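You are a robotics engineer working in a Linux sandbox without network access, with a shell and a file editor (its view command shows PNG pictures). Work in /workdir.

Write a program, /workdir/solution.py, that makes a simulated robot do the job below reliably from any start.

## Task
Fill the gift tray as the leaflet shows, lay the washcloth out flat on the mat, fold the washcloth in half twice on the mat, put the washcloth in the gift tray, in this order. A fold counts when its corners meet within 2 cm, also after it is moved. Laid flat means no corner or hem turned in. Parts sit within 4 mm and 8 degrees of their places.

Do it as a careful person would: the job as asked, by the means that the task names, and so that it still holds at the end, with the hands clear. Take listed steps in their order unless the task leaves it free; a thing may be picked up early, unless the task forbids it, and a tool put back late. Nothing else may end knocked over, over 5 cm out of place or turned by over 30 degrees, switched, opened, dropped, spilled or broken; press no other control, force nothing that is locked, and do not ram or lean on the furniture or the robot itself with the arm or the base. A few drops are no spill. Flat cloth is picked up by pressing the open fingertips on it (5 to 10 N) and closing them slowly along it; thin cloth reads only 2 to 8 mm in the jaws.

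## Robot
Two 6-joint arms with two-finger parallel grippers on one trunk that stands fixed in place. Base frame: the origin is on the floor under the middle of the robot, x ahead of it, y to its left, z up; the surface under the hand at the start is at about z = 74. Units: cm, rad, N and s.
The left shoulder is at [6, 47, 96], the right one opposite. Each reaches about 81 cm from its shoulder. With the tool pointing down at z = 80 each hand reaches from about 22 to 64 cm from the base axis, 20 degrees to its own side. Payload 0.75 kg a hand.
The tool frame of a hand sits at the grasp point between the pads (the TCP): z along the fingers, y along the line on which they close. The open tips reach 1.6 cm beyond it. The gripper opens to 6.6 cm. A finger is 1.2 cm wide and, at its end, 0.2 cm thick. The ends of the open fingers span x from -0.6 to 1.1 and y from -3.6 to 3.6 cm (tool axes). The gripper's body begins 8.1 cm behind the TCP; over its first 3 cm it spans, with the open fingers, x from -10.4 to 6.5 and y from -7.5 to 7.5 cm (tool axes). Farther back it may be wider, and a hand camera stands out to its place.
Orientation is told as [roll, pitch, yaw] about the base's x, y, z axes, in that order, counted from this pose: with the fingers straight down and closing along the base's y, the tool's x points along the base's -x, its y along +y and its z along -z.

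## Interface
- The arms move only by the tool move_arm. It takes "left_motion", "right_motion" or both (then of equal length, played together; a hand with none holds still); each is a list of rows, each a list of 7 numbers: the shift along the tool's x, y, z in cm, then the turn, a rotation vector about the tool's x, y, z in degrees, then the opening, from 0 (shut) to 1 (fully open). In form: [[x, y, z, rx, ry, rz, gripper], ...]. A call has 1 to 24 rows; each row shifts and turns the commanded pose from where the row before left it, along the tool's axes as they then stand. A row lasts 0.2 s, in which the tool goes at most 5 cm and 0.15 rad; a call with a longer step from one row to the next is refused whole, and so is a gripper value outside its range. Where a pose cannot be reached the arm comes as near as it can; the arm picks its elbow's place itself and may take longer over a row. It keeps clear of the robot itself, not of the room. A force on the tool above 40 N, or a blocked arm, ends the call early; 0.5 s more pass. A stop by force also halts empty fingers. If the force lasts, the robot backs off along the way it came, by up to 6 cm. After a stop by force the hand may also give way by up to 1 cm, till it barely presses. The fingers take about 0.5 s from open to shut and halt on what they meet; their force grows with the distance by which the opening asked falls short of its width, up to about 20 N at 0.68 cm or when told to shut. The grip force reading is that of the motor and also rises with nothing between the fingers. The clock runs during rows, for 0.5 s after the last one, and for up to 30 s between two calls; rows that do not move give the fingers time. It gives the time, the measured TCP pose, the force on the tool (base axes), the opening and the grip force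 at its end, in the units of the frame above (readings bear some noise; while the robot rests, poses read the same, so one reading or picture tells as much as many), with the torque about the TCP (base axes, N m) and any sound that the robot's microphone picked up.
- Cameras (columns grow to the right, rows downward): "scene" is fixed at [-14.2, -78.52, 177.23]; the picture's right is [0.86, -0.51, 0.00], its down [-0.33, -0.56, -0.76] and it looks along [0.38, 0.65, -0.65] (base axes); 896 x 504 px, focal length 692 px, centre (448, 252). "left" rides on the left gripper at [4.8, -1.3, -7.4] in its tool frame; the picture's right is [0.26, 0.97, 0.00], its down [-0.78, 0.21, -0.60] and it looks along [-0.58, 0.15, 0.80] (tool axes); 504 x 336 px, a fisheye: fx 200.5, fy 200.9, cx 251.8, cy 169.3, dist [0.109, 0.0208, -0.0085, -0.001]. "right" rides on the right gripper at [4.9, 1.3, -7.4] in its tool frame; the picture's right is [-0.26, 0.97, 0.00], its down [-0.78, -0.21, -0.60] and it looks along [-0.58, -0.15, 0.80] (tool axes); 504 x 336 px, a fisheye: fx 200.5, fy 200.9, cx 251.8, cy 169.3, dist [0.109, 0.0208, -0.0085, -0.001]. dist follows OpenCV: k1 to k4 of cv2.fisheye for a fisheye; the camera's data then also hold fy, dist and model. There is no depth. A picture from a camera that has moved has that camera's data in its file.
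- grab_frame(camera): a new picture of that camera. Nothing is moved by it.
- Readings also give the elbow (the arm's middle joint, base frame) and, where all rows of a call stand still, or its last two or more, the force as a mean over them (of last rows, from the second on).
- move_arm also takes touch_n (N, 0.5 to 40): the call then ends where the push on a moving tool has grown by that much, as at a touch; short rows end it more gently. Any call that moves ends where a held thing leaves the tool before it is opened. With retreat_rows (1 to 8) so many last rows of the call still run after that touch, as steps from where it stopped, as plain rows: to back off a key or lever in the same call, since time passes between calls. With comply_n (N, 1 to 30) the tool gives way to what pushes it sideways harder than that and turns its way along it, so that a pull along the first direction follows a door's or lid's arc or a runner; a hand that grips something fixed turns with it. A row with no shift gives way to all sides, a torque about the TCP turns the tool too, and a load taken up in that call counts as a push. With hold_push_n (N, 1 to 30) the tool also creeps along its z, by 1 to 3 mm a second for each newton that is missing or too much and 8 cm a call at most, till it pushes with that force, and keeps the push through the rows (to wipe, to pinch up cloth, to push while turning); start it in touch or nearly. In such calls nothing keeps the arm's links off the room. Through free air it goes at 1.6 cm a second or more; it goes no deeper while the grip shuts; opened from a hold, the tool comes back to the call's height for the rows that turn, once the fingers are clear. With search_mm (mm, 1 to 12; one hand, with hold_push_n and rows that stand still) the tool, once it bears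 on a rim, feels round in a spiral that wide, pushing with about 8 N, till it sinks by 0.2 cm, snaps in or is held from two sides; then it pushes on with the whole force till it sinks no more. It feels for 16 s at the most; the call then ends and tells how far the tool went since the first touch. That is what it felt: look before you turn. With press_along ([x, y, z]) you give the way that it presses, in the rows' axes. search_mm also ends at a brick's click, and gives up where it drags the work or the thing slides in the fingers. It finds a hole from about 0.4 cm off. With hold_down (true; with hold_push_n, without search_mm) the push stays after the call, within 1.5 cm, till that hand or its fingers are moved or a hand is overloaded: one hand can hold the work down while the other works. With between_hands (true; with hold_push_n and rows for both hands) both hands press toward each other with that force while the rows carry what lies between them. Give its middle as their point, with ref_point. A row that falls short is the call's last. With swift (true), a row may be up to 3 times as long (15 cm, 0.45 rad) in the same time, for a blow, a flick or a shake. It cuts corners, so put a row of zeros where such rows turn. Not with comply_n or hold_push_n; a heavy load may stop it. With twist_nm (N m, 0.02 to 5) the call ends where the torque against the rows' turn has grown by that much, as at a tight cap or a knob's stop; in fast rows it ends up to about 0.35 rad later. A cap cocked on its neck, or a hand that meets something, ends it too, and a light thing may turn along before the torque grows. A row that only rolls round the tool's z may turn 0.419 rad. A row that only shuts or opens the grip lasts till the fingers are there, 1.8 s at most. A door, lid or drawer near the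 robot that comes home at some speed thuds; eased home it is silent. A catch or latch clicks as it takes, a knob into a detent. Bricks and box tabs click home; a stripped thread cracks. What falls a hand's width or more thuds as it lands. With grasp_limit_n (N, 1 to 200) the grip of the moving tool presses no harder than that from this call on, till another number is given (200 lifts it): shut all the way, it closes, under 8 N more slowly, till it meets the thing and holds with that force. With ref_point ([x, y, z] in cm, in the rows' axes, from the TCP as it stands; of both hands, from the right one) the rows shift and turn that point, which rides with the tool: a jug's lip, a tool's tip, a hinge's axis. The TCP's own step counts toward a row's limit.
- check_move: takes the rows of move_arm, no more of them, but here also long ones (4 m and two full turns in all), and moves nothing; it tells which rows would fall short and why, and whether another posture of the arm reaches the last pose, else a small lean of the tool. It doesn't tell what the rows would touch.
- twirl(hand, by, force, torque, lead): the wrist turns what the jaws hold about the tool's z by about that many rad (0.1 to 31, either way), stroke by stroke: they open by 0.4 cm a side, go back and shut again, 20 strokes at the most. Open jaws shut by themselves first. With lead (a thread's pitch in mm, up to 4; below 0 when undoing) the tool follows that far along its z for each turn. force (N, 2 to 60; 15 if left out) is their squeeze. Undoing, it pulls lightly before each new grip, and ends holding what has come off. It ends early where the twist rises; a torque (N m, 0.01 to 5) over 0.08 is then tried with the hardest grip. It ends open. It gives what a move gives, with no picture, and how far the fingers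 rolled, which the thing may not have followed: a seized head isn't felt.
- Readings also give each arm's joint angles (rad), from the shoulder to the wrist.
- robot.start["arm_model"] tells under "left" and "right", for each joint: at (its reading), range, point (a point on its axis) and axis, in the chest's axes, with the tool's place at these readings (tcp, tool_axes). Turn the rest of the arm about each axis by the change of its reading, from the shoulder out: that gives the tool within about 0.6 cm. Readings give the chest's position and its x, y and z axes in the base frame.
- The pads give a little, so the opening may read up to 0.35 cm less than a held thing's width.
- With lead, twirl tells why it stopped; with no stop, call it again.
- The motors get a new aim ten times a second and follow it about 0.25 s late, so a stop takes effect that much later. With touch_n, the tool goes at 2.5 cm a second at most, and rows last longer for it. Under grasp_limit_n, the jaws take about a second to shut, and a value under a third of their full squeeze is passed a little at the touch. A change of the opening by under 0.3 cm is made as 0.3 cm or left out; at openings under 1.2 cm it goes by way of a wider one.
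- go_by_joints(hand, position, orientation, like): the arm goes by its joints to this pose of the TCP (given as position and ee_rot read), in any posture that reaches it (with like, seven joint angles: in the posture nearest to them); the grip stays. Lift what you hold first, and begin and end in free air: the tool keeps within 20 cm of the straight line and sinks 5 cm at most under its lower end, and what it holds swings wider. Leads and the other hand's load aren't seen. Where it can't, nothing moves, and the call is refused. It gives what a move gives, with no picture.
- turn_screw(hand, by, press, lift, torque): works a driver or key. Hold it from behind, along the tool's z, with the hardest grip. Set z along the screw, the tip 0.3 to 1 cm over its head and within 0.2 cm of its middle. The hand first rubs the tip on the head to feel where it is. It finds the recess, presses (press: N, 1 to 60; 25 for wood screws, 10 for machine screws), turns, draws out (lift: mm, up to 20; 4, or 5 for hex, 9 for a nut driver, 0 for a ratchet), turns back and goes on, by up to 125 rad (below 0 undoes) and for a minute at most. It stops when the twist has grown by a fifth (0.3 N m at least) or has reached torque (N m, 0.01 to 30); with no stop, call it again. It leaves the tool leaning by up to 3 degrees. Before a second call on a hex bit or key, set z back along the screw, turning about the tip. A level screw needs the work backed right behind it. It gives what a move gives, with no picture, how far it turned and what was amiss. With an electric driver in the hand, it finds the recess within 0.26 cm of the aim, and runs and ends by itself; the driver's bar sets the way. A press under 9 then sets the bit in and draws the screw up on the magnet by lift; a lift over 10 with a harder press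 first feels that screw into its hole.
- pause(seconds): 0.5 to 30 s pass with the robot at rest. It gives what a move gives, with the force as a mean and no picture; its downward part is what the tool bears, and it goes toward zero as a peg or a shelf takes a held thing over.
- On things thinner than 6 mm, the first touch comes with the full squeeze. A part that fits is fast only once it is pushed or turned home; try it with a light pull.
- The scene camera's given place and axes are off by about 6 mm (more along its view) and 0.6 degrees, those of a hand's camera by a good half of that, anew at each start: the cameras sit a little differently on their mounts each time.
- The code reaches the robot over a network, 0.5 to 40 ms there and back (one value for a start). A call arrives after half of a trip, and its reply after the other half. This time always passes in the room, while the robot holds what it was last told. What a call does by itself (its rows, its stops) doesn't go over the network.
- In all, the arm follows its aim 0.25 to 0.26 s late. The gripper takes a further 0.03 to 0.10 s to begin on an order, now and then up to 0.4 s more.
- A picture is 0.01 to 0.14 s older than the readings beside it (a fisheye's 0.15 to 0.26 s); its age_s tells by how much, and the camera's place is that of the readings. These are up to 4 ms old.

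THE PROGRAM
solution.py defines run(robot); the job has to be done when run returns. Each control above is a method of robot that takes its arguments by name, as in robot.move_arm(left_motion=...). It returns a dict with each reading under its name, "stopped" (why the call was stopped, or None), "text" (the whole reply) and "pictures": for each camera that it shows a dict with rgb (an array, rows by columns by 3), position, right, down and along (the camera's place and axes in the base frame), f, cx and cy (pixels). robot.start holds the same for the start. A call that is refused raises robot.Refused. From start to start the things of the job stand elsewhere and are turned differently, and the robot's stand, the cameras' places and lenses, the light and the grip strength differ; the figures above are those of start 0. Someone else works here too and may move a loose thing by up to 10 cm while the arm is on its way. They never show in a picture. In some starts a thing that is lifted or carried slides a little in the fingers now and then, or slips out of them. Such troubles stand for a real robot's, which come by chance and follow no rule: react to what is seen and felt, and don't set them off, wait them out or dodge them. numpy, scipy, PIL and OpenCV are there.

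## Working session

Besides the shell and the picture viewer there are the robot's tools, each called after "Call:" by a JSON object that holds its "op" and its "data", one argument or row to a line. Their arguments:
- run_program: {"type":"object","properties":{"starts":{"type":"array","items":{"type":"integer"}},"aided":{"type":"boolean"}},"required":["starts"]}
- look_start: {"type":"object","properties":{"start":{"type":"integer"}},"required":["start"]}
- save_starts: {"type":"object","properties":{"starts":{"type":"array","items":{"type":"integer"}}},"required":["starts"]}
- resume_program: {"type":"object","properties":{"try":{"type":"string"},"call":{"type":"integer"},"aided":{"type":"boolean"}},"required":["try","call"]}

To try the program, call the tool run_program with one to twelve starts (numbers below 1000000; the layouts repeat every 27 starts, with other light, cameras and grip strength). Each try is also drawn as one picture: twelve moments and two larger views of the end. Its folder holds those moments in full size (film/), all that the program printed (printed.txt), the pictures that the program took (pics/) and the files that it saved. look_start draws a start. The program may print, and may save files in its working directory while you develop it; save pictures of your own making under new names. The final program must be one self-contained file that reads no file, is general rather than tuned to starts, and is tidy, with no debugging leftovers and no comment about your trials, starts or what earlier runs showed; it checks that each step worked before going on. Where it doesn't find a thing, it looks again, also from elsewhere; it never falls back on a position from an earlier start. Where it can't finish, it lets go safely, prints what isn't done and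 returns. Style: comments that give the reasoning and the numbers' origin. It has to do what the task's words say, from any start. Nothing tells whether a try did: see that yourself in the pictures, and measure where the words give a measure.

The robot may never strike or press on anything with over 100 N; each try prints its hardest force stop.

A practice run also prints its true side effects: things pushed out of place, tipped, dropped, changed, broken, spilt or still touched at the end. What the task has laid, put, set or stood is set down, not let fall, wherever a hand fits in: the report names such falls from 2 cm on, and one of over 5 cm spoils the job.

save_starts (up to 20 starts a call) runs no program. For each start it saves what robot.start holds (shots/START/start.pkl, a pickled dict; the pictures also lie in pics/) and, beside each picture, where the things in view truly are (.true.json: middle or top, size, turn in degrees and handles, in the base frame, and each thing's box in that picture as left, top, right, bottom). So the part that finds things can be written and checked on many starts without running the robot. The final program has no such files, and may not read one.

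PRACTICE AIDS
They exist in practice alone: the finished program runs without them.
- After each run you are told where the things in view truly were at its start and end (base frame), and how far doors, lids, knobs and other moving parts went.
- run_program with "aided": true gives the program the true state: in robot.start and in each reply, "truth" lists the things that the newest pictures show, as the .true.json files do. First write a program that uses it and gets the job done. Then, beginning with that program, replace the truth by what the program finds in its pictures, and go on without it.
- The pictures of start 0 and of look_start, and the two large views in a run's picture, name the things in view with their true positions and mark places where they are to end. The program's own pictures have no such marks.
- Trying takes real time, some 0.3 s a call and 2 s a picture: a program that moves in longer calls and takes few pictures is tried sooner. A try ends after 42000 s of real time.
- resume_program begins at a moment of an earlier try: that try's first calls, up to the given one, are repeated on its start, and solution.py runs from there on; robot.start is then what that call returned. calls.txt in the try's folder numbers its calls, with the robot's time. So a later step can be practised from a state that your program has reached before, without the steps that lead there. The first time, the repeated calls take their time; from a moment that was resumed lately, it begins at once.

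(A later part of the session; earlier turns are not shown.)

```bash
cd /workdir; cat src/i_fold.py dev/e8.py dev/xc.py dev/log.py dev/build.sh dev/cl.sh
```

```text
# ---------------------------------------------------------------------------
# Folding the cloth and putting it into the tray
# ---------------------------------------------------------------------------

class Folder(Spreader):
    """A fold is made by pinching the cloth on the fold's line and lifting it, so that
    both halves hang down equally long, and laying it down trailing."""

    def __init__(self, robot):
        super().__init__(robot)
        self.cloth_at, self.held, self.misses = None, [], 0
        self.chance = np.random.default_rng(0)

    def easiest_pinch(self, arm, point, closing, opening=PINCH):
        """Of the two yaws that close along a direction, the one with the more upright pose."""
        azimuth = arm.azimuth(point)
        yaws = sorted((azimuth + wrap(bearing(closing) + turn - azimuth) for turn in (90, -90)), key=lambda yaw: abs(yaw - azimuth))
        found = [(self.pinch_pose(arm, point, yaw, opening), yaw) for yaw in yaws]
        return min(((M, yaw) for M, yaw in found if M is not None), key=lambda pair: lean_of(pair[0]), default=None)

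    def still_there(self, view, corners):
        """Whether a picture shows the cloth's edges within 0.8 cm of a figure's sides."""
        x, y, z, dx, dy, _ = polyline(corners, 1.0).T
        points, outward = np.c_[x, y, z], 0.8 * np.c_[dy, -dx, 0 * z]
        shown = (view.at(view.clear, points + outward) > 0.99) & (view.at(view.clear, points - outward) > 0.99)
        right = view.at(view.mask("cloth"), points - outward) - view.at(view.mask("cloth"), points + outward) > 0.5
        say("still there", shown.sum(), right[shown].mean() if shown.any() else None)
        return shown.any() and right[shown].mean() > 0.6

    def pinch_on(self, targets, corners, opening=PINCH, depth=PRESS):
        self.go({arm: [self.above(arm, M)] for arm, M in targets.items()}, openings={arm: opening for arm in targets})
        if not self.still_there(self.look(next(iter(targets))), corners):
            raise Lost("the washcloth is no longer where it was")
        return self.press_and_close(targets, depth)

    def first_fold(self, corners):
        """Poses and yaws for pinching both side hems in their middles, or None."""
        middles = (corners + np.roll(corners, 1, axis=0)) / 2
        plan = {}
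        for arm in self.arms:
            k = np.argmax(arm.side * middles[:, 1])
            inward = unit(middles[k - 2] - middles[k])
            point = np.r_[(middles[k] + 1.5 * inward)[:2], MAT_TOP + CLOTH_LAYER]
            plan[arm] = self.easiest_pinch(arm, point, np.cross(inward, UP))
        return plan if all(plan.values()) else None

    def fold_once(self, corners):
        plan = self.first_fold(corners)
        self.pinch_on({arm: M for arm, (M, _) in plan.items()}, corners)
        if min(arm.width for arm in self.arms) < CLOTH_LAYER:
            raise Lost("a hand missed the washcloth")
        left, right = (tips_of(M) for M, _ in plan.values())
        span, swing = norm(left - right), wrap(bearing(left - right) - 90)
        yaws = {arm: yaw for arm, (_, yaw) in plan.items()}
        length, way = CLOTH_SIDE / 2 - PINCH / 2, np.array([1.0, 0.0, 0.0])
        lifts = [self.abreast((left + right) / 2 + height * UP, span, swing, yaws) for height in (3, length + 3)]
        self.go({arm: lifts[0][arm] + lifts[1][arm] for arm in self.arms}, 12, free=False)
        say("lifted", self.left.width, self.right.width)
        # The strip ends as near as the mat allows, where one hand reaches its middle from above.
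        end = np.array([max(42.5, self.mat[0, 3] - 4), *self.cloth_centre()[1:]])
        holds = {arm: (arm.side * span / 2 * heading(90), yaws[arm] - swing) for arm in self.arms}
        self.cloth_at = end - 6 * way
        self.go(self.lay_paths(holds, end, way, length, 6), 12, free=False)
        self.release(self.arms, way)

    def fold_again(self, corners, opening=PINCH, depth=PRESS):
        middles = (corners + np.roll(corners, 1, axis=0)) / 2
        k = np.argmin(middles[:, 1])
        way = unit(middles[k] - middles[k - 2])
        point = np.r_[corners.mean(0)[:2], MAT_TOP + 2 * CLOTH_LAYER]
        arm = self.nearest(point)
        plan = self.easiest_pinch(arm, point, way, opening)
        if plan is None:
            raise Lost("the middle of the folded washcloth is out of reach")
        self.make_way(self.other(arm), pose((0, -arm.side * 30, 0)))
        self.pinch_on({arm: plan[0]}, corners, opening, depth)
        if arm.width < 3.3 * CLOTH_LAYER:
            raise Lost("the pinch did not take both layers")
        length, yaw = CLOTH_SIDE / 2 - opening / 2, plan[1] + wrap(-90 - bearing(way))
        self.go({arm: [self.carrying(arm, point + height * UP, plan[1]) for height in (3, length + 3)]}, 12)
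        # It ends on the right part of the mat, since the right hand is to take it from there.
        way = heading(-90)
        for beside in (12, 9, 6, 3):
            end = np.array([point[0], self.mat[1, 3] - beside, MAT_TOP + 0.4])
            paths = self.lay_paths({arm: (0, yaw)}, end, way, length, 6)
            if self.feasible(paths) and self.easiest_pinch(self.right, end + 1.5 * way, way, FULL_OPEN):
                break
        self.cloth_at = end - 6 * way
        self.go(paths, 12)
        self.release([arm], way)

    def put_in_tray(self, corners, place, inset=1.0, opening=5.0, depth=PRESS):
        """Takes the packet by its last fold, where all layers hang together, and lays it in
        across the tray, so that it trails over a low wall and not over the gifts."""
        arm = self.right
        middles = (corners + np.roll(corners, 1, axis=0)) / 2
        k = np.argmin(middles[:, 1])
        outward = unit(middles[k] - middles[k - 2])
        point = np.r_[(middles[k] - inset * outward)[:2], MAT_TOP + 4 * CLOTH_LAYER]
        plan = self.easiest_pinch(arm, point, outward, opening)
        length, choices = CLOTH_SIDE / 2 - 1.5, []
        for way, turn in itertools.product((place[:3, 0], -place[:3, 0]), (90, -90)):
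            end = place[:3, 3] + (length - 7.7) * way + 0.7 * UP
            paths = self.lay_paths({arm: (0, bearing(way) + turn)}, end, way, length, 5)
            # On its way there the packet hangs clear of the gifts, which stand 9 cm high.
            paths[arm].insert(0, arm.leaning(raised(paths[arm][0], 8), TIPS))
            if self.feasible(paths):
                rolls = [arm.solve(M)[5] for M in paths[arm]]
                choices.append((sum(map(lean_of, paths[arm][-2:])) / 20 + np.abs(rolls).max() + 2 * np.ptp(rolls), len(choices), paths, way))
        if plan is None or not choices:
            raise Lost("the folded washcloth cannot be carried to the tray")
        _, _, paths, way = min(choices)
        self.make_way(self.left, pose(point))
        self.pinch_on({arm: plan[0]}, corners, opening, depth)
        if arm.width < 3.3 * CLOTH_LAYER:
            raise Lost("the pinch did not take all layers")
        self.go({arm: [self.carrying(arm, point - back * outward + height * UP, plan[1])
                       for back, height in ((0, 2), (4, 9), (9, length + 11))]}, 12)
        self.cloth_at = place[:3, 3]
        self.go({arm: paths[arm][:2]}, 15)
        self.go({arm: paths[arm][2:]}, 10)
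        self.release([arm], 0.5 * way)
# ---- mixed batch: rigid part on some layouts, cloth part on the others ----
RIGID = {11, 6, 3}
LIMIT = 440
class TimeUp(Exception): pass
def cloth_truth():
    w = LOG.truth['washcloth']; return apply(G, w['own_corners']), w['lies_open']
def report(tag):
    C, o = cloth_truth(); say('TRUTH', tag, o, C.round(1).tolist()); return C
def gaps(C): return np.sort(cdist(C, C)[np.triu_indices(4, 1)]).round(2)
_see = Spreader.see_cloth
def see_cloth(self):
    if LOG.time > LIMIT: raise TimeUp()
    n = LOG.n; o = _see(self); LOG.note('outline', first=n, points=o.points, real=o.real, truth=cloth_truth()); report('seen'); return o
Spreader.see_cloth = see_cloth
_pc = Spreader.press_and_close
def press_and_close(self, targets, depth=PRESS):
    r = _pc(self, targets, depth); C, _ = cloth_truth()
    for a in targets: d = norm(C - tips_of(a.tool)); say('   nearest corners', a.name, np.sort(d)[:2], np.argsort(d)[:2])
    return r
Spreader.press_and_close = press_and_close
_rel = Spreader.release
def release(self, arms, way=np.zeros(3)):
    report('before release'); say('   widths', [a.width for a in arms]); _rel(self, arms, way); report('released')
Spreader.release = release
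def close_views(p, arm, point, turns):
    views = []
    for yaw in turns:
        M = arm.viewing(np.r_[point[:2], MAT_TOP + 0.8], 24, yaw, 0, 10)
        if M is not None: p.make_way(p.other(arm), M); p.go({arm: [M]}, openings={arm: FULL_OPEN}); views.append(p.look(arm))
    return views
def cloth_main(p, var):
    folded = False
    while True:
        corners = p.spread(folded); folded = False; report('FLAT')
        try:
            p.fold_once(corners); folded = True
            o = p.find_cloth(); corners, stray = o.box(); C = report('fold1'); say('FOLD1 gaps', gaps(C)[:2], 'sides', norm(corners - np.roll(corners, 1, 0)), 'stray', stray)
            if gaps(C)[1] > 4: continue
            tests = [(4.0, 0.8), (6.4, 0.8), (6.4, 1.8), (4.0, 1.8), (5.0, 0.4)]; tests = tests[var % 4:] + tests[:var % 4]
            for opening, depth in tests:
                try:
                    say('TEST fold2', opening, depth); p.fold_again(corners, opening, depth); break
                except Lost as e:
                    say('LOST', e); p.put_down(); o = p.find_cloth(); corners, stray = o.box(); say('after miss gaps', gaps(report('miss'))[:2])
            else: continue
            views = close_views(p, p.right, p.cloth_at, (0, 90)); o = Outline(views, (p.cloth_at[:2] - 16, p.cloth_at[:2] + 16), MAT_TOP + 0.7); corners, stray = o.box()
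            C = report('fold2'); say('FOLD2 gaps', gaps(C), 'sides', norm(corners - np.roll(corners, 1, 0)), 'stray', stray)
            if gaps(C)[-1] > 5: continue
            tests = [(1.0, 5.0, 0.8), (2.0, 6.4, 0.8), (0.3, 4.0, 0.8), (3.0, 5.0, 1.2)]; tests = tests[var % 3:] + tests[:var % 3]
            for inset, opening, depth in tests * 2:
                try:
                    say('TEST carry', inset, opening, depth)
                    p.put_in_tray(corners, upright(p.cloth_at[0], p.mat[1, 3] - 7, MAT_TOP, 90), inset, opening, depth)
                except Lost as e:
                    say('LOST', e); p.put_down()
                if LOG.time > LIMIT + 60: return
                views = close_views(p, p.right, p.cloth_at, (0, 90)); o = Outline(views, (p.cloth_at[:2] - 16, p.cloth_at[:2] + 16), MAT_TOP + 0.7); corners, stray = o.box()
                C = report('carried'); say('CARRY gaps', gaps(C), 'sides', norm(corners - np.roll(corners, 1, 0)), 'stray', stray)
                if gaps(C)[-1] > 5 or C[:, 1].mean() < o.middle[1]: break
        except Lost as e:
            say('LOST', e); p.put_down()
def main(robot):
    global G
    p = Folder(robot); p.mat, views = calibrate(p); lay = layout()
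    LOG.note('cal', mat=p.mat, errors={a.name: a.errors for a in p.arms}, mounts={a.name: a.mounts for a in p.arms})
    G = p.mat @ inv(upright(*LOG.truth['mat']['top'], 0))
    p.take_stock(views); audit(p, 'stock')
    if lay in RIGID:
        p.fill_tray(); audit(p, 'end'); return
    p.persist(p.things[TRAY], p.clear_mat)
    p.cloth_at = p.cloth_points.mean(0); p.cloth_points = np.zeros((0, 3))
    try: cloth_main(p, {2: 0, 16: 1, 20: 2, 24: 3, 19: 4, 13: 5}.get(lay, lay))
    except TimeUp: pass
run = logged(main)
# ---- shared aided helpers ----
LAYOUT = {(37.8,-21.3):0,(40.0,-38.2):1,(42.8,-43.3):2,(38.8,-28.6):3,(55.7,-30.6):4,(45.0,-24.3):5,(36.4,-34.5):6,(44.0,-43.5):7,(47.2,-35.2):8,(44.5,-37.8):9,(44.6,-36.6):10,(34.9,-35.0):11,(55.2,-41.1):12,(52.0,-37.7):13,(40.7,-28.6):14,(43.8,-26.4):15,(46.8,-44.6):16,(45.4,-29.7):17,(37.3,-45.2):18,(37.4,-45.6):19,(45.6,-44.9):20,(45.2,-51.8):21,(45.4,-45.3):22,(44.0,-23.1):23,(54.1,-34.1):24,(39.1,-32.8):25,(44.0,-46.5):26}
def layout():
    c = LOG.truth['gift tray']['centre'][:2]
    return LAYOUT[min(LAYOUT, key=lambda k: norm(np.array(k) - c))]
def near(yaw, to, period=180): return to + wrap(yaw - to, period)
def viewing(arm, point, distance, yaw, tilt=0.0, ahead=8.0):
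    point = np.array(point, float)
    for t in range(int(tilt), 80, 3):
        M = arm.hand(point, yaw, t)
        d = M[:3, :3] @ np.array([-np.sin(np.radians(ahead)), 0, np.cos(np.radians(ahead))])
        M[:3, 3] = point - distance * d - M[:3, :3] @ arm.mount()[:3, 3]
        if arm.solve(M) is not None: return M
    raise Trouble('no view')
def start_aided(robot):
    global G, MAT
    b = Body(robot); MAT, views = calibrate(b)
    LOG.note('cal', mat=MAT, errors={a.name: a.errors for a in b.arms}, mounts={a.name: a.mounts for a in b.arms})
    G = MAT @ inv(upright(*LOG.truth['mat']['top'], 0))
    return b
def scene(b, tag, show=True):
    if b.moved: b.pause()
    b.robot.grab_frame(camera='scene'); w = LOG.truth['washcloth']; LOG.note('scene', name=tag)
    C = apply(G, w['own_corners'])
    if show: say(tag, (C - MAT[:3, 3]).round(1).tolist(), w['lies_open'])
    return C
TN={'tray':'gift tray','insert':'wooden insert','candle':'lavender candle','bottle':'bath salts bottle','lip balm':'lip balm','soap':'honey soap','card':'gift card','card rest':'card rest'}
def tpose(name):
    a = LOG.truth[TN[name]]; return G @ upright(*a['centre'], a['yaw']) @ pose((0, 0, -a['size'][2] / 2))
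def audit(p, tag):
    o = []
    for t in p.known():
        if TN[t.name] in LOG.truth:
            e = to_six(inv(tpose(t.name)) @ t.pose); o.append(f'{t.name[:6]} {e[0]:.2f},{e[1]:.2f},{e[2]:.2f},{np.degrees(e[5]):.0f}d')
    say('audit', tag, ' | '.join(o))
_refit = Bench.refit
def refit(self, thing, view):
    ok = _refit(self, thing, view)
    if TN[thing.name] in LOG.truth and LOG.truth[TN[thing.name]].get('tilt', 0) < 3:
        e = to_six(inv(tpose(thing.name)) @ thing.pose); say('   vs truth', e[:3], round(np.degrees(e[5]), 1))
    return ok
Bench.refit = refit


# ---- development only: logging wrapper ----
import pickle, traceback, time
np.set_printoptions(precision=2, suppress=True, linewidth=200)
class Logged:
    def __init__(s, robot):
        s.r = robot; s.start = robot.start; s.Refused = robot.Refused; s.log = [('start', {}, robot.start)]
        s.truth = {a['name'] + ('_goal' if 'top' in a and a['name'] == 'gift tray' else ''): a for a in robot.start.get('truth') or []}
        s.time = 0; s.n = 0
    def __getattr__(s, name):
        f = getattr(s.r, name)
        def g(**k):
            r = f(**k); s.n += 1; s.log.append((name, k, r)); s.time = r.get('time', s.time)
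            for a in r.get('truth') or []:
                s.truth[a['name'] + ('_goal' if 'top' in a and a['name'] == 'gift tray' else '')] = a
            if r.get('stopped'): s.note('say', text='STOP ' + str(r['stopped']))
            if 'out of reach' in r['text']: s.note('say', text='SHORT ' + str([l for l in r['text'].split(chr(10)) if 'out of reach' in l]))
            return r
        return g
    def note(s, tag, **k): s.log.append(('note', dict(tag=tag, n=s.n, time=s.time, **k), {}))
    def save(s): pickle.dump(s.log, open('log.pkl', 'wb'))
LOG = None
_look = Body.look
def _logged_look(self, arm):
    v = _look(self, arm)
    LOG.note('view', arm=arm.name, q=v.q, errors=arm.errors.copy(), mounts=list(arm.mounts), width=arm.width, camera=v.camera, tool=v.tool, colour=self.table_colour[arm.name])
    return v
Body.look = _logged_look
def say(*a): LOG.note('say', text=' '.join(map(str, a)))
def logged(main):
    def run(robot):
        global LOG
        LOG = Logged(robot); t0 = time.time()
        try: main(LOG)
        except Exception as e: LOG.note('say', text=traceback.format_exc()); print('EXC', repr(e))
        finally:
            LOG.save(); print('sim', LOG.time, 'real', round(time.time() - t0), 'cpu', round(time.process_time()))
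    return run
def TP(name):
    a = LOG.truth[name]; return upright(*a['centre'], a.get('yaw', 0))
#!/bin/bash
cd /workdir; cat src/[a-y]_*.py dev/log.py dev/xc.py "$@" > solution.py; python3 -c "import ast;ast.parse(open('solution.py').read())" && python3 -m pyflakes solution.py 2>/dev/null | head
#!/bin/bash
# compact cloth log: cl.sh RUN lo hi
python3 /workdir/dev/s.py $1 ${2:-0} ${3:-9999} 'TRUTH (seen|FLAT)|pair|one hand|LOST|FOLD|TEST|CARRY|STOP|SHORT|^pinch' | sed -E 's/\[\[.*//; s/ off \[[^]]*\] F \[[^]]*\]//g; s/ cost [0-9.]+//g; s/ lean 0//g; s/TRUTH //; s/([0-9][0-9]\.[0-9])[0-9]+ /\1 /g; s/(\.[0-9])[0-9]+\]/\1]/g; s/(stray [0-9]+\.[0-9])[0-9]+/\1/' | awk '/seen|TEST|FLAT/{printf "\n%s",$0;next}{sub(/^\[[0-9]+ t[0-9]+\] /,""); printf " | %s",$0}'; echo
```

```bash
cd /workdir; cat src/e_bench.py
```

```text
# ---------------------------------------------------------------------------
# Looking for things, moving among them, taking them and setting them down
# ---------------------------------------------------------------------------

def hand_solids(width, margin):
    """Fingers and body of a hand; the camera stands out at the body's front."""
    return finger_solids(width, margin) + [
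        box_solid((-10.4 - margin, -7.5 - margin, -25), (6.5 + margin, 7.5 + margin, -8.1 + margin)),
        box_solid((2, -3.5, -12), (7.0 + margin, 3.5, -6.5 + margin))]


def inside(points, solids):
    return np.any([(points @ solid[:, :3].T <= solid[:, 3]).all(-1) for solid in solids], axis=0)


def backed(M, distance):
    return M @ pose((0, 0, -distance))


class Grip:
    """A way to hold a thing: a point between the fingertips in its frame, the
    direction (yaw) in which the jaws close, what they then read and how far they open
    before, a tilt about the line of closing, and how far the tips reach past the point."""

    def __init__(self, point, closing, width, opening, tilt=0.0, bite=0.0):
        R = rot(np.radians(tilt) * heading(closing)) @ spin(closing - 90) @ DOWN_AXES
        self.tool = pose(point - R @ (TIPS - UP * bite), R)
        self.width, self.opening, self.cost = width, opening, 0.0


# For each shape, best first: the height of the fingertips above its foot, the
# direction of closing, its width there and the opening. In its place the insert
# stands 1.1 cm above the rim, and the gifts have neighbours along x, but for the
# soap, which has the card along y. The tips end 1.3 cm or more above the insert.
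GRIPS = {INSERT: [(2.1, 90, 5.8, 6.6)], REST: [(0.9, 90, 3.2, 5.0)],
         CARD: [(3.4, 90, 0.25, 3.0), (4.6, 0, 6.0, 6.6)], SOAP: [(2.9, 0, 6.0, 6.6), (2.9, 90, 2.2, 4.2)],
         CANDLE: [(2.9, 90, 4.2, 6.2)], BOTTLE: [(3.3, 90, 3.2, 5.2)], BALM: [(3.6, 90, 1.7, 3.8)]}


def grips(shape, places):
    """The grips with level jaws and fingers from above at all of a thing's places,
    the most upright first. Past 50 degrees the hand's body would touch the table."""
    found = []
    for rank, (height, closing, width, opening) in enumerate(GRIPS[shape]):
        # On a thing that lies, the tips reach past its middle as far as the table allows.
        room = apply(places[0], UP * height)[2] - apply(places[0], shape.points)[:, 2].min()
        for flip, tilt in itertools.product((0, 180), range(-90, 91, 5)):
            lean = lean_of(places[0] @ Grip(UP * height, closing + flip, width, opening, tilt).tool)
            bite = min(0.9, room - 0.15 - np.sin(np.radians(lean))) * (lean_of(places[0]) > 45)
            grip = Grip(UP * height, closing + flip, width, opening, tilt, max(0.0, bite))
            tools = [place @ grip.tool for place in places]
            grip.cost = max(map(lean_of, tools)) / 10 + 10 * rank
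            if all(M[2, 2] < 0 and lean_of(M) <= 51 and abs(M[2, 1]) < 0.4 for M in tools):
                found.append(grip)
    return sorted(found, key=lambda grip: grip.cost)


# The arm strays by 2 to 3 mm even on a short way, and the seats leave 1.5 to 2 mm
# in all. So a part comes in tilted and short of its seat: its low side dips in,
# meets the far wall and draws the light tray along, till the high side drops in too.
# The slopes along x and y (degrees) are about two thirds of those that would jam.
ENTRY_SLOPES = {INSERT: (3, 4.5), CARD: (6, 12), SOAP: (7, 7), CANDLE: (10, 10), BOTTLE: (13, 13), BALM: (18, 18)}
ENTRY_SHORT, ENTRY_PAST = 0.28, 0.2


class Entry:
    """A sweep of a part over its seat in a level direction, in the axes of the seat's rim."""

    def __init__(self, shape, way):
        self.way = np.sign(way) if shape.period else unit(way)
        self.slope = np.radians(ENTRY_SLOPES[shape]) * self.way[:2]
        self.start = -ENTRY_SHORT * self.way
        dips = np.abs(self.slope) * shape.size[:2] / 2
        # A block goes across first, so that its long sides guide it while it goes along.
        self.legs = [self.way * (0, 1, 0), self.way * (1, 0, 0)] if shape.period else [self.way]
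        # The height of the foot's middle when it lands, and of its high side above that.
        self.landing, self.dip = (dips[0] - dips[1], dips[0]) if shape.period else (0.0, norm(dips))

    def at(self, place, z, shares=(1, 1)):
        return pose(place * (1, 1, 0) + UP * z, rot(np.cross(UP, np.r_[self.slope * shares, 0])))


# The share of a thing's edge points that a true fit has at least, where it is not 0.45.
LEAST_SHARE = {TRAY: 0.3, CARD: 0.3, INSERT: 0.55}


class Bench(Body):
    """The robot with what it knows of its table."""

    def __init__(self, robot):
        super().__init__(robot)
        self.things = {shape: Thing(shape) for shape in (TRAY, INSERT, REST, CARD, SOAP, CANDLE, BOTTLE, BALM)}
        self.mat = None
        self.cloth_points = np.zeros((0, 3))

    def known(self, *but):
        return [thing for thing in self.things.values() if thing.offset is not None and thing not in but]

    def load(self, arm):
        return [thing for thing in self.known() if thing.rides_on(arm)]

    def floor(self, point):
        on_mat = np.abs(apply(inv(self.mat), point)[:2]).max() < MAT_HALF
        return MAT_TOP if on_mat else TABLE

    def other(self, arm):
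        return self.right if arm is self.left else self.left

    def nearest(self, point):
        return self.left if point[1] > 0 else self.right

    # ---- moving

    def obstacles(self, *but):
        return np.vstack([np.zeros((0, 3))] + [thing.points for thing in self.known(*but)])

    @staticmethod
    def clashes(M, solids, points):
        """Whether solids in the tool frame would hold any of the points at the pose M."""
        return inside(apply(inv(M), points[norm(points - M[:3, 3]) < 22]), solids).any()

    def solids(self, arm, width, margin):
        """The hand and a box round each thing that it carries, in the tool frame."""
        solids = hand_solids(width, margin)
        for thing in self.load(arm):
            to_thing = inv(thing.pose) @ arm.tool
            box = box_solid(thing.shape.low - margin, thing.shape.high + margin)
            solids.append(np.c_[box[:, :3] @ to_thing[:3, :3], box[:, 3] - box[:, :3] @ to_thing[:3, 3]])
        return solids

    def move(self, arm, *path, **options):
        arrived = super().move(arm, *path, **options)
        self.check_hold(arm)
        return arrived

    def travel(self, arm, goal, opening=None, speed=25.0):
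        """Goes up, across and down to a pose. A load goes no higher than it takes to
        clear the things on the way: what slips from a low hand does not fall far."""
        self.make_way(self.other(arm), goal)
        load, start = self.load(arm), arm.tool
        solids = self.solids(arm, max(arm.width, opening or 0), 0.8)
        points = np.vstack([self.obstacles(*load), self.cloth_points])
        lowest = min(start[2, 3], goal[2, 3]) if load else TABLE + 12
        for z in lowest + np.arange(0, 24):
            ends = [M if z <= M[2, 3] else arm.leaning(raised(M, z - M[2, 3])) for M in (start, goal)]
            joints = [arm.solve(M, WRIST_REACH + 0.7) for M in ends]
            if any(q is None for q in joints):
                continue
            way = [pose(ends[0][:3, 3] + share * (ends[1] - ends[0])[:3, 3],
                        arm.true(joints[0] + share * (joints[1] - joints[0]))[:3, :3])
                   for share in np.linspace(0, 1, 24)[1:-1]]
            if not any(self.clashes(M, solids, points) or arm.meets_plate(M) for M in way):
                break
        path = [M for M, plain in zip(ends, (start, goal)) if M is not plain] + [goal]
        if not self.move(arm, *path, speed=speed, opening=opening):
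            raise Lost(f"the {arm.name} hand was stopped on its way")

    def parking(self, arm):
        return arm.reaching((30, arm.side * 38, 102), -arm.side * 50, 10)

    def rise(self, arm):
        """Lifts a low hand straight up, clear of all that stands on the table."""
        above = arm.leaning(raised(arm.tool, TABLE + 13 - arm.tool[2, 3]))
        if arm.tool[2, 3] < TABLE + 11.5 and arm.can(above):
            self.move(arm, above)

    def make_way(self, arm, goal):
        """Parks an empty hand if it is within 32 cm of where the other one is going."""
        near = arm.side * (arm.tool[1, 3] - goal[1, 3]) < 32
        if near and not self.load(arm) and norm(arm.tool[:3, 3] - self.parking(arm)[:3, 3]) > 3:
            self.rise(arm)
            self.move(arm, self.parking(arm), speed=25)

    # ---- looking

    def area(self):
        """The table within reach; it ends 70 cm either side of the mat."""
        middle = self.mat[1, 3]
        return (19, max(-72, middle - 66)), (68, min(60, middle + 66))

    def survey(self, turn=0.0):
        """Pictures of the whole table from three distances a side. A loaded hand stays."""
        arms = [arm for arm in self.arms if not self.load(arm)]
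        views = [self.look(arm) for arm in self.arms if arm not in arms]
        for arm in arms:
            self.rise(arm)
        for x, z, tilt in ((26, 103, 0), (37, 104, 4), (45, 102, 16)):
            paths = {arm: [arm.reaching((x, arm.side * (31 - turn / 3), z), -arm.side * turn, tilt)] for arm in arms}
            self.move_both(paths, 25, {arm: FULL_OPEN for arm in arms})
            views += [self.look(arm) for arm in arms]
        return views

    def views_of(self, arm, point, distance):
        """Pictures of a place from two sides, for depth."""
        views = []
        for turn, ahead in ((-35, 0), (35, 14)):
            M = arm.viewing(point, distance, arm.azimuth(point) + turn, 0, ahead)
            if M is not None:
                aside = shifted(M, heading(arm.azimuth(point) + 90) * turn * distance / 130)
                self.travel(arm, aside if arm.can(aside) else M, FULL_OPEN)
                views.append(self.look(arm))
        return views

    def spot(self, thing, views, area):
        """Searches pictures for a thing; True if it is there."""
        floors = [TABLE + 0.25]
        insert = self.things[INSERT]
        if thing.shape in POCKETS and insert.carrier is self.things[TRAY]:
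            floors += [insert.pose[2, 3] + INSERT_TOP - depth for depth in (0, POCKET_DEPTH)]
        if thing.shape is CARD:
            floors.append(TABLE + 0.9)   # in its rest
        riders = [other for other in self.known() if other.rides_on(thing)]
        last, seat = None if thing.offset is None else thing.pose, None
        host = self.things[TRAY] if thing is insert else insert
        if thing.shape in SEATS and last is not None and host.rides_on(self.things[TRAY]) | (thing is insert):
            seat = host.pose @ SEATS[thing.shape]
            seat = seat if norm((seat - last)[:2, 3]) < 3 else None
        M = search(thing.shape, views, self.known(thing, *riders), area, floors, last, seat)
        if M is None:
            return False
        if thing.offset is not None and thing.shape.period < 360 and M[2, 2] > 0.9:
            # Of the turns that look alike, the one nearest to the last known is meant.
            change = yaw_of(thing.pose) - yaw_of(M)
            M = M @ upright(0, 0, 0, change - (wrap(change, 180) if thing.shape.period else 0))
        support = self.support(thing, M)
        if lean_of(M) > 60:   # the pictures tell the height of a lying thing less well than its floor does
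            floor = support.pose[2, 3] + TRAY_FLOOR if support else self.floor(M[:3, 3])
            M = raised(M, max(0.0, floor - apply(M, thing.shape.points)[:, 2].min()))
        thing.settle(M, support)
        if thing.shape is TRAY and insert.seated:
            any(self.refit(insert, view) for view in views)
        return True

    def support(self, thing, M):
        """The thing that another one stands in, if any."""
        for shape in (INSERT, REST, TRAY) if thing.shape in POCKETS else (TRAY,) if thing.shape is INSERT else ():
            host = self.things[shape]
            if host.offset is not None and (np.abs(apply(inv(host.pose), M[:3, 3])[:2]) < shape.size[:2] / 2).all():
                return host
        return None

    def find(self, thing, places=()):
        """Looks for a thing round its last place, or closely at other likely places,
        and then over the whole table, twice."""
        low, high = self.area()
        spots = [] if thing.offset is None else [(thing.middle, 30), (thing.middle, 19)]
        for place, distance in spots + [(place, 19) for place in places]:
            place = np.r_[place[:2], TABLE + 2]
            arm = self.nearest(place)
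            if self.load(arm):   # the other hand looks across, from well away
                arm, distance = self.other(arm), distance + 22
            views = self.views_of(arm, place, distance)
            if views and self.spot(thing, views, (np.maximum(place[:2] - 16, low), np.minimum(place[:2] + 16, high))):
                return
        for turn in (0, 60):
            if self.spot(thing, self.survey(turn), (low, high)):
                return
        raise Trouble(f"the {thing.name} was not found")

    def refit(self, thing, view, swivels=()):
        """Corrects a thing's pose by a close picture; False if it is not about there.
        A held thing is also tried as if it had swivelled in the jaws by so many degrees."""
        if thing.shape is CARD and isinstance(thing.carrier, Thing):
            thing = thing.carrier   # seen from above, a standing card is a mere line
        held = isinstance(thing.carrier, Arm)
        spread, axes = (HELD, view.tool) if held else (RESTING, None)
        reaches = (5.0, 11.0, 25.0)
        if thing.shape is TRAY:
            # From close by its pale, parallel edges are mistaken for one another, and
            # the pictures that found it are better. This one only confirms them.
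            spread, reaches = np.array(RESTING) / 25, (3.5,)
        fits = []
        while len(fits) < len(reaches) and not any(fit[1] > 0.75 for fit in fits):
            fits.append(fit_shape(thing.shape, thing.pose, [view], self.known(thing), reaches[len(fits)], spread, axes))
        M, share, count = max(fits, key=lambda fit: fit[1])
        for swivel in swivels:
            guess = view.tool @ pose(R=rot([0, np.radians(swivel), 0])) @ thing.offset
            fit = fit_shape(thing.shape, guess, [view], self.known(thing), 14.0, spread, axes)
            if fit[1] > share + 0.08:
                M, share, count = fit
        say("refit", thing.name, "held" * held, to_six(inv(thing.pose) @ M) * [1, 1, 1, 57, 57, 57], round(share, 2), count)
        if share < LEAST_SHARE.get(thing.shape, 0.45) or count < 20:
            return False
        if thing.shape is INSERT and thing.seated:
            # The insert is a close fit in the tray and far easier to see, so it places both.
            tray = M @ inv(BAY)
            thing.carrier.settle(upright(*tray[:2, 3], M[2, 3] - TRAY_FLOOR, yaw_of(tray)), None)
        else:
            thing.settle(M, thing.carrier)
        return True

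    # ---- taking and setting down

    def riders(self, thing):
        return [other for other in self.known() if other.rides_on(thing)]

    def top(self, thing):
        return max(other.points[:, 2].max() for other in [thing] + self.riders(thing))

    def best_grip(self, arm, thing, *places):
        """The cheapest grip that suits all the places, or None. Leaning costs, and so
        does a wrist near the end of its roll, which leaves no room to correct."""
        points, best = self.obstacles(thing, *self.riders(thing)), None
        for grip in grips(thing.shape, places):
            tools = [place @ grip.tool for place in places]
            if best and grip.cost >= best.cost:
                break
            if not all(arm.can(M, backed(M, 4)) for M in tools):
                continue
            if any(self.clashes(M, hand_solids(grip.opening if M is tools[0] else grip.width + 0.8, 0.1), points)
                   for M in tools):
                continue
            roll = max(abs(arm.solve(M)[5]) for M in tools)
            grip.cost += roll / 10 + 10 * max(0.0, roll - 2.7)
            if not best or grip.cost < best.cost:
                best = grip
        return best

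    def check_hold(self, arm):
        """Raises Lost if the thing in a hand has slipped out: the jaws have closed."""
        for thing in self.load(arm):
            if thing.carrier is arm and arm.width < 0.5 * thing.held_width:
                thing.settle(thing.pose, None)
                raise Lost(f"the {thing.name} slipped out of the {arm.name} hand")

    def close_on(self, arm, thing, grip, limit=200):
        """Brings the jaws round a thing and shuts them. Returns the tool's target."""
        depth = self.top(thing) - apply(thing.pose @ grip.tool, TIPS)[2]
        self.travel(arm, arm.leaning(backed(thing.pose @ grip.tool, depth + 2.5)), grip.opening)
        # The last look comes as late as it can, for the thing may have been moved.
        if not self.refit(thing, self.look(arm)):
            raise Lost(f"the {thing.name} is no longer where it was")
        target = thing.pose @ grip.tool
        self.move(arm, backed(target, depth + 0.7), speed=10)
        self.creep(arm, backed(target, depth + 0.5), TIPS, 0.15, 2)
        self.move(arm, target, speed=3, free=False, touch_n=20)
        say("take", thing.name, apply(inv(target), apply(arm.tool, TIPS)) - TIPS, arm.force)
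        if (inv(target) @ arm.tool)[2, 3] > -0.6:
            self.grip(arm, 0, limit)
            say("width", arm.width, arm.squeeze)
            # The pads give by up to 0.35 cm.
            if max(grip.width - 0.5, grip.width / 3) < arm.width < grip.width + 0.25:
                return target
            self.grip(arm, grip.opening)
        self.move(arm, backed(target, depth + 2.0), speed=10)
        raise Lost(f"the {arm.name} hand missed the {thing.name}")

    def take(self, arm, thing, goal):
        """Grips a thing so that it can be set down at the goal, and lifts it clear."""
        grip = self.best_grip(arm, thing, thing.pose, goal)
        if grip is None:
            raise Lost(f"the {arm.name} hand has no grip on the {thing.name}")
        target = self.close_on(arm, thing, grip)
        # A thing that stands in a seat must leave it straight up.
        lift = 2.4 if thing.carrier in (self.things[REST], self.things[INSERT]) else 1.5
        # Closing centres the thing between the pads, and squares it to them.
        slide = (inv(arm.tool) @ target)[:3, 3] * (1, 0, 1)
        thing.settle(arm.tool @ pose(slide) @ inv(grip.tool), arm)
        thing.held_width = arm.width
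        self.move(arm, raised(target, lift), speed=8)

    def let_go(self, arm, thing, carrier):
        """Opens the jaws by no more than neighbours allow, and backs off."""
        thing.settle(thing.pose, carrier)
        self.grip(arm, min(arm.width + 1.4, FULL_OPEN))
        self.move(arm, arm.leaning(backed(arm.tool, self.top(thing) - apply(arm.tool, TIPS)[2] + 2.5)), speed=12)

    def hover(self, arm, thing, goal):
        """Carries a thing to a pose and sees how it now sits in the jaws."""
        self.travel(arm, goal @ inv(thing.offset), speed=18)
        view = self.look(arm)
        self.check_hold(arm)
        self.refit(thing, view)
        return view

    def set_down(self, arm, thing, goal):
        self.hover(arm, thing, raised(goal, 1.5))
        self.move(arm, raised(goal, -0.25) @ inv(thing.offset), speed=6, free=False)
        say("set down", thing.name, to_six(inv(goal) @ thing.pose), arm.force)
        self.let_go(arm, thing, None)
        thing.settle(shifted(goal, (thing.pose - goal)[:3, 3] * (1, 1, 0)), None)

    def lookout(self, arm, thing, host, mouth):
        """A place near a seat's mouth from where the held thing leaves edges of the
        host in view, both lengthwise and across. Near and low places are preferred."""
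        solids, points = self.solids(arm, arm.width, 0.6), self.obstacles(thing)
        stand_in, choices = Thing(thing.shape), [(0.0, (0, 0, 7))]
        for offset in itertools.product((0, -5, 5), (4, -4, 10), (2.5, 7)):
            stand_in.settle(mouth @ pose(offset), None)
            M = stand_in.pose @ inv(thing.offset)
            if arm.can(M) and not self.clashes(M, solids, points):
                edges = visible_edges(host.shape, host.pose, arm.view.moved_to(M), self.known(host, thing) + [stand_in])
                shown = min(45, *np.abs(edges[:, 3:5]).sum(0))
                choices.append((shown - norm(offset) / 2 - 2 * offset[2], offset))
        return mouth @ pose(max(choices)[1])

    def entries(self, arm, thing, host, mouth):
        """The sweeps that the arm can make without touching the parts nearby. It
        strays most along its reach, so those that go that way come first."""
        inward = host.pose[:3, :3].T @ heading(arm.azimuth(mouth[:3, 3]) + 180) * (1, 1, 0)
        solids, points, found = hand_solids(arm.width, 0.15), self.obstacles(thing), []
        for turn in (0, 180, 90, 270):
            way = spin(turn) @ inward
            if thing.shape is INSERT:
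                way[1] = 1.0   # toward the end wall, not the small stops
            entry = Entry(thing.shape, way)
            tools = [mouth @ M @ inv(thing.offset) for M in (entry.at(entry.start, 1.0), entry.at(0.4 * entry.way, -0.5))]
            if arm.can(*tools) and not any(self.clashes(M, solids, points) for M in tools):
                found.append(entry)
        return found

    def sweep(self, arm, thing, mouth, entry, depth):
        """Works a held part into its seat; True if it went all the way down."""
        def go(place, z, shares, speed=1.5):
            self.move(arm, mouth @ entry.at(place, z, shares) @ inv(thing.offset), speed=speed, free=False)
            say("sweep", np.r_[place[:2], z], to_six(inv(mouth) @ thing.pose) * [1, 1, 1, 57, 57, 57], arm.force)
            return (inv(mouth) @ thing.pose)[:3, 3]

        above = mouth @ entry.at(entry.start, entry.dip + 0.5) @ inv(thing.offset)
        self.travel(arm, raised(above, 0.7), speed=12)
        self.move(arm, above, speed=4)
        self.creep(arm, above, thing.offset[:3, 3], 0.15, 2)
        say("way", entry.way)
        # The arm gives by 1 cm to 8 N, and a part that hangs by one end swivels in the jaws
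        # from 5 N on. So the aim lies only 3 mm below the part, and runs ahead of it
        # till friction is overcome.
        aim, shares = entry.start, (1, 1)
        foot = go(aim, entry.landing - 0.3, shares, 2)
        rim = max(0.0, foot[2] - entry.landing)
        for leg in entry.legs:
            if leg is not entry.legs[0]:
                foot = go(aim + 0.2 * entry.legs[0], rim - entry.landing - 0.25, shares)
                aim, shares = foot + 0.1 * entry.legs[0], (1, 0)
            for lead in (0.3, 0.7, 1.1):
                aim = aim + leg * (ENTRY_PAST + lead - aim @ leg)
                foot = go(aim, max(foot[2] - 0.25, -0.7), shares)
                if foot @ leg > ENTRY_PAST - 0.05:
                    break
        # It keeps pushing on, tilted, till the high side is well below the rim.
        for z in (0.55, 0.85):
            aim = aim + 0.25 * entry.way
            foot = go(aim, rim - entry.dip - z, shares)
            if foot[2] < rim - entry.dip - 0.25:
                foot = go(foot, min(foot[2] - 0.3, -1.1), (0, 0), 2)
                return go(foot, -depth - 0.4, (0, 0), 3)[2] < rim + 0.45 - depth
        return False

    def fit_in(self, arm, thing, host, seat, depth, tries):
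        """Puts a held thing into its seat (a pose in the host), so deep below a rim.
        False if it would not go in; it is then still held."""
        def mouth():
            return host.pose @ raised(seat, depth)

        for attempt in range(tries):
            view = self.hover(arm, thing, self.lookout(arm, thing, host, mouth()))
            if not self.refit(host, view):
                self.find(self.things[TRAY])
                self.refit(host, self.hover(arm, thing, self.lookout(arm, thing, host, mouth())))
            entries = self.entries(arm, thing, host, mouth())
            if not entries:
                break
            if self.sweep(arm, thing, mouth(), entries[attempt % len(entries)], depth):
                # The tray has come along: the seat is where the part is.
                tray = self.things[TRAY]
                tray.settle(shifted(tray.pose, (thing.pose - host.pose @ seat)[:3, 3] * (1, 1, 0)), None)
                self.let_go(arm, thing, host)
                thing.settle(host.pose @ seat, host)
                return True
            # It may have swivelled, so it comes out with room to spare and is looked at.
            height = mouth()[2, 3] + 1.0 + thing.shape.size[0] / 10 - thing.pose[2, 3]
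            self.move(arm, arm.leaning(raised(arm.tool, height)), speed=6)
            self.refit(thing, self.look(arm), (-10, 10, -20, 20, -30, 30))
        return False

    def persist(self, thing, step, tries=5):
        """Runs a step on a thing; after a failed grasp it finds the thing and starts over."""
        for _ in range(tries):
            try:
                return step()
            except Lost as reason:
                say("LOST", reason)
                # It may have been moved along with what it stands in.
                tray, rest = self.things[TRAY], self.things[REST]
                if thing.rides_on(tray):
                    self.find(tray)
                sought = rest if thing.rides_on(rest) else thing
                if not isinstance(sought.carrier, Arm):
                    self.find(sought)
        raise Trouble(f"the {thing.name} could not be handled")
```

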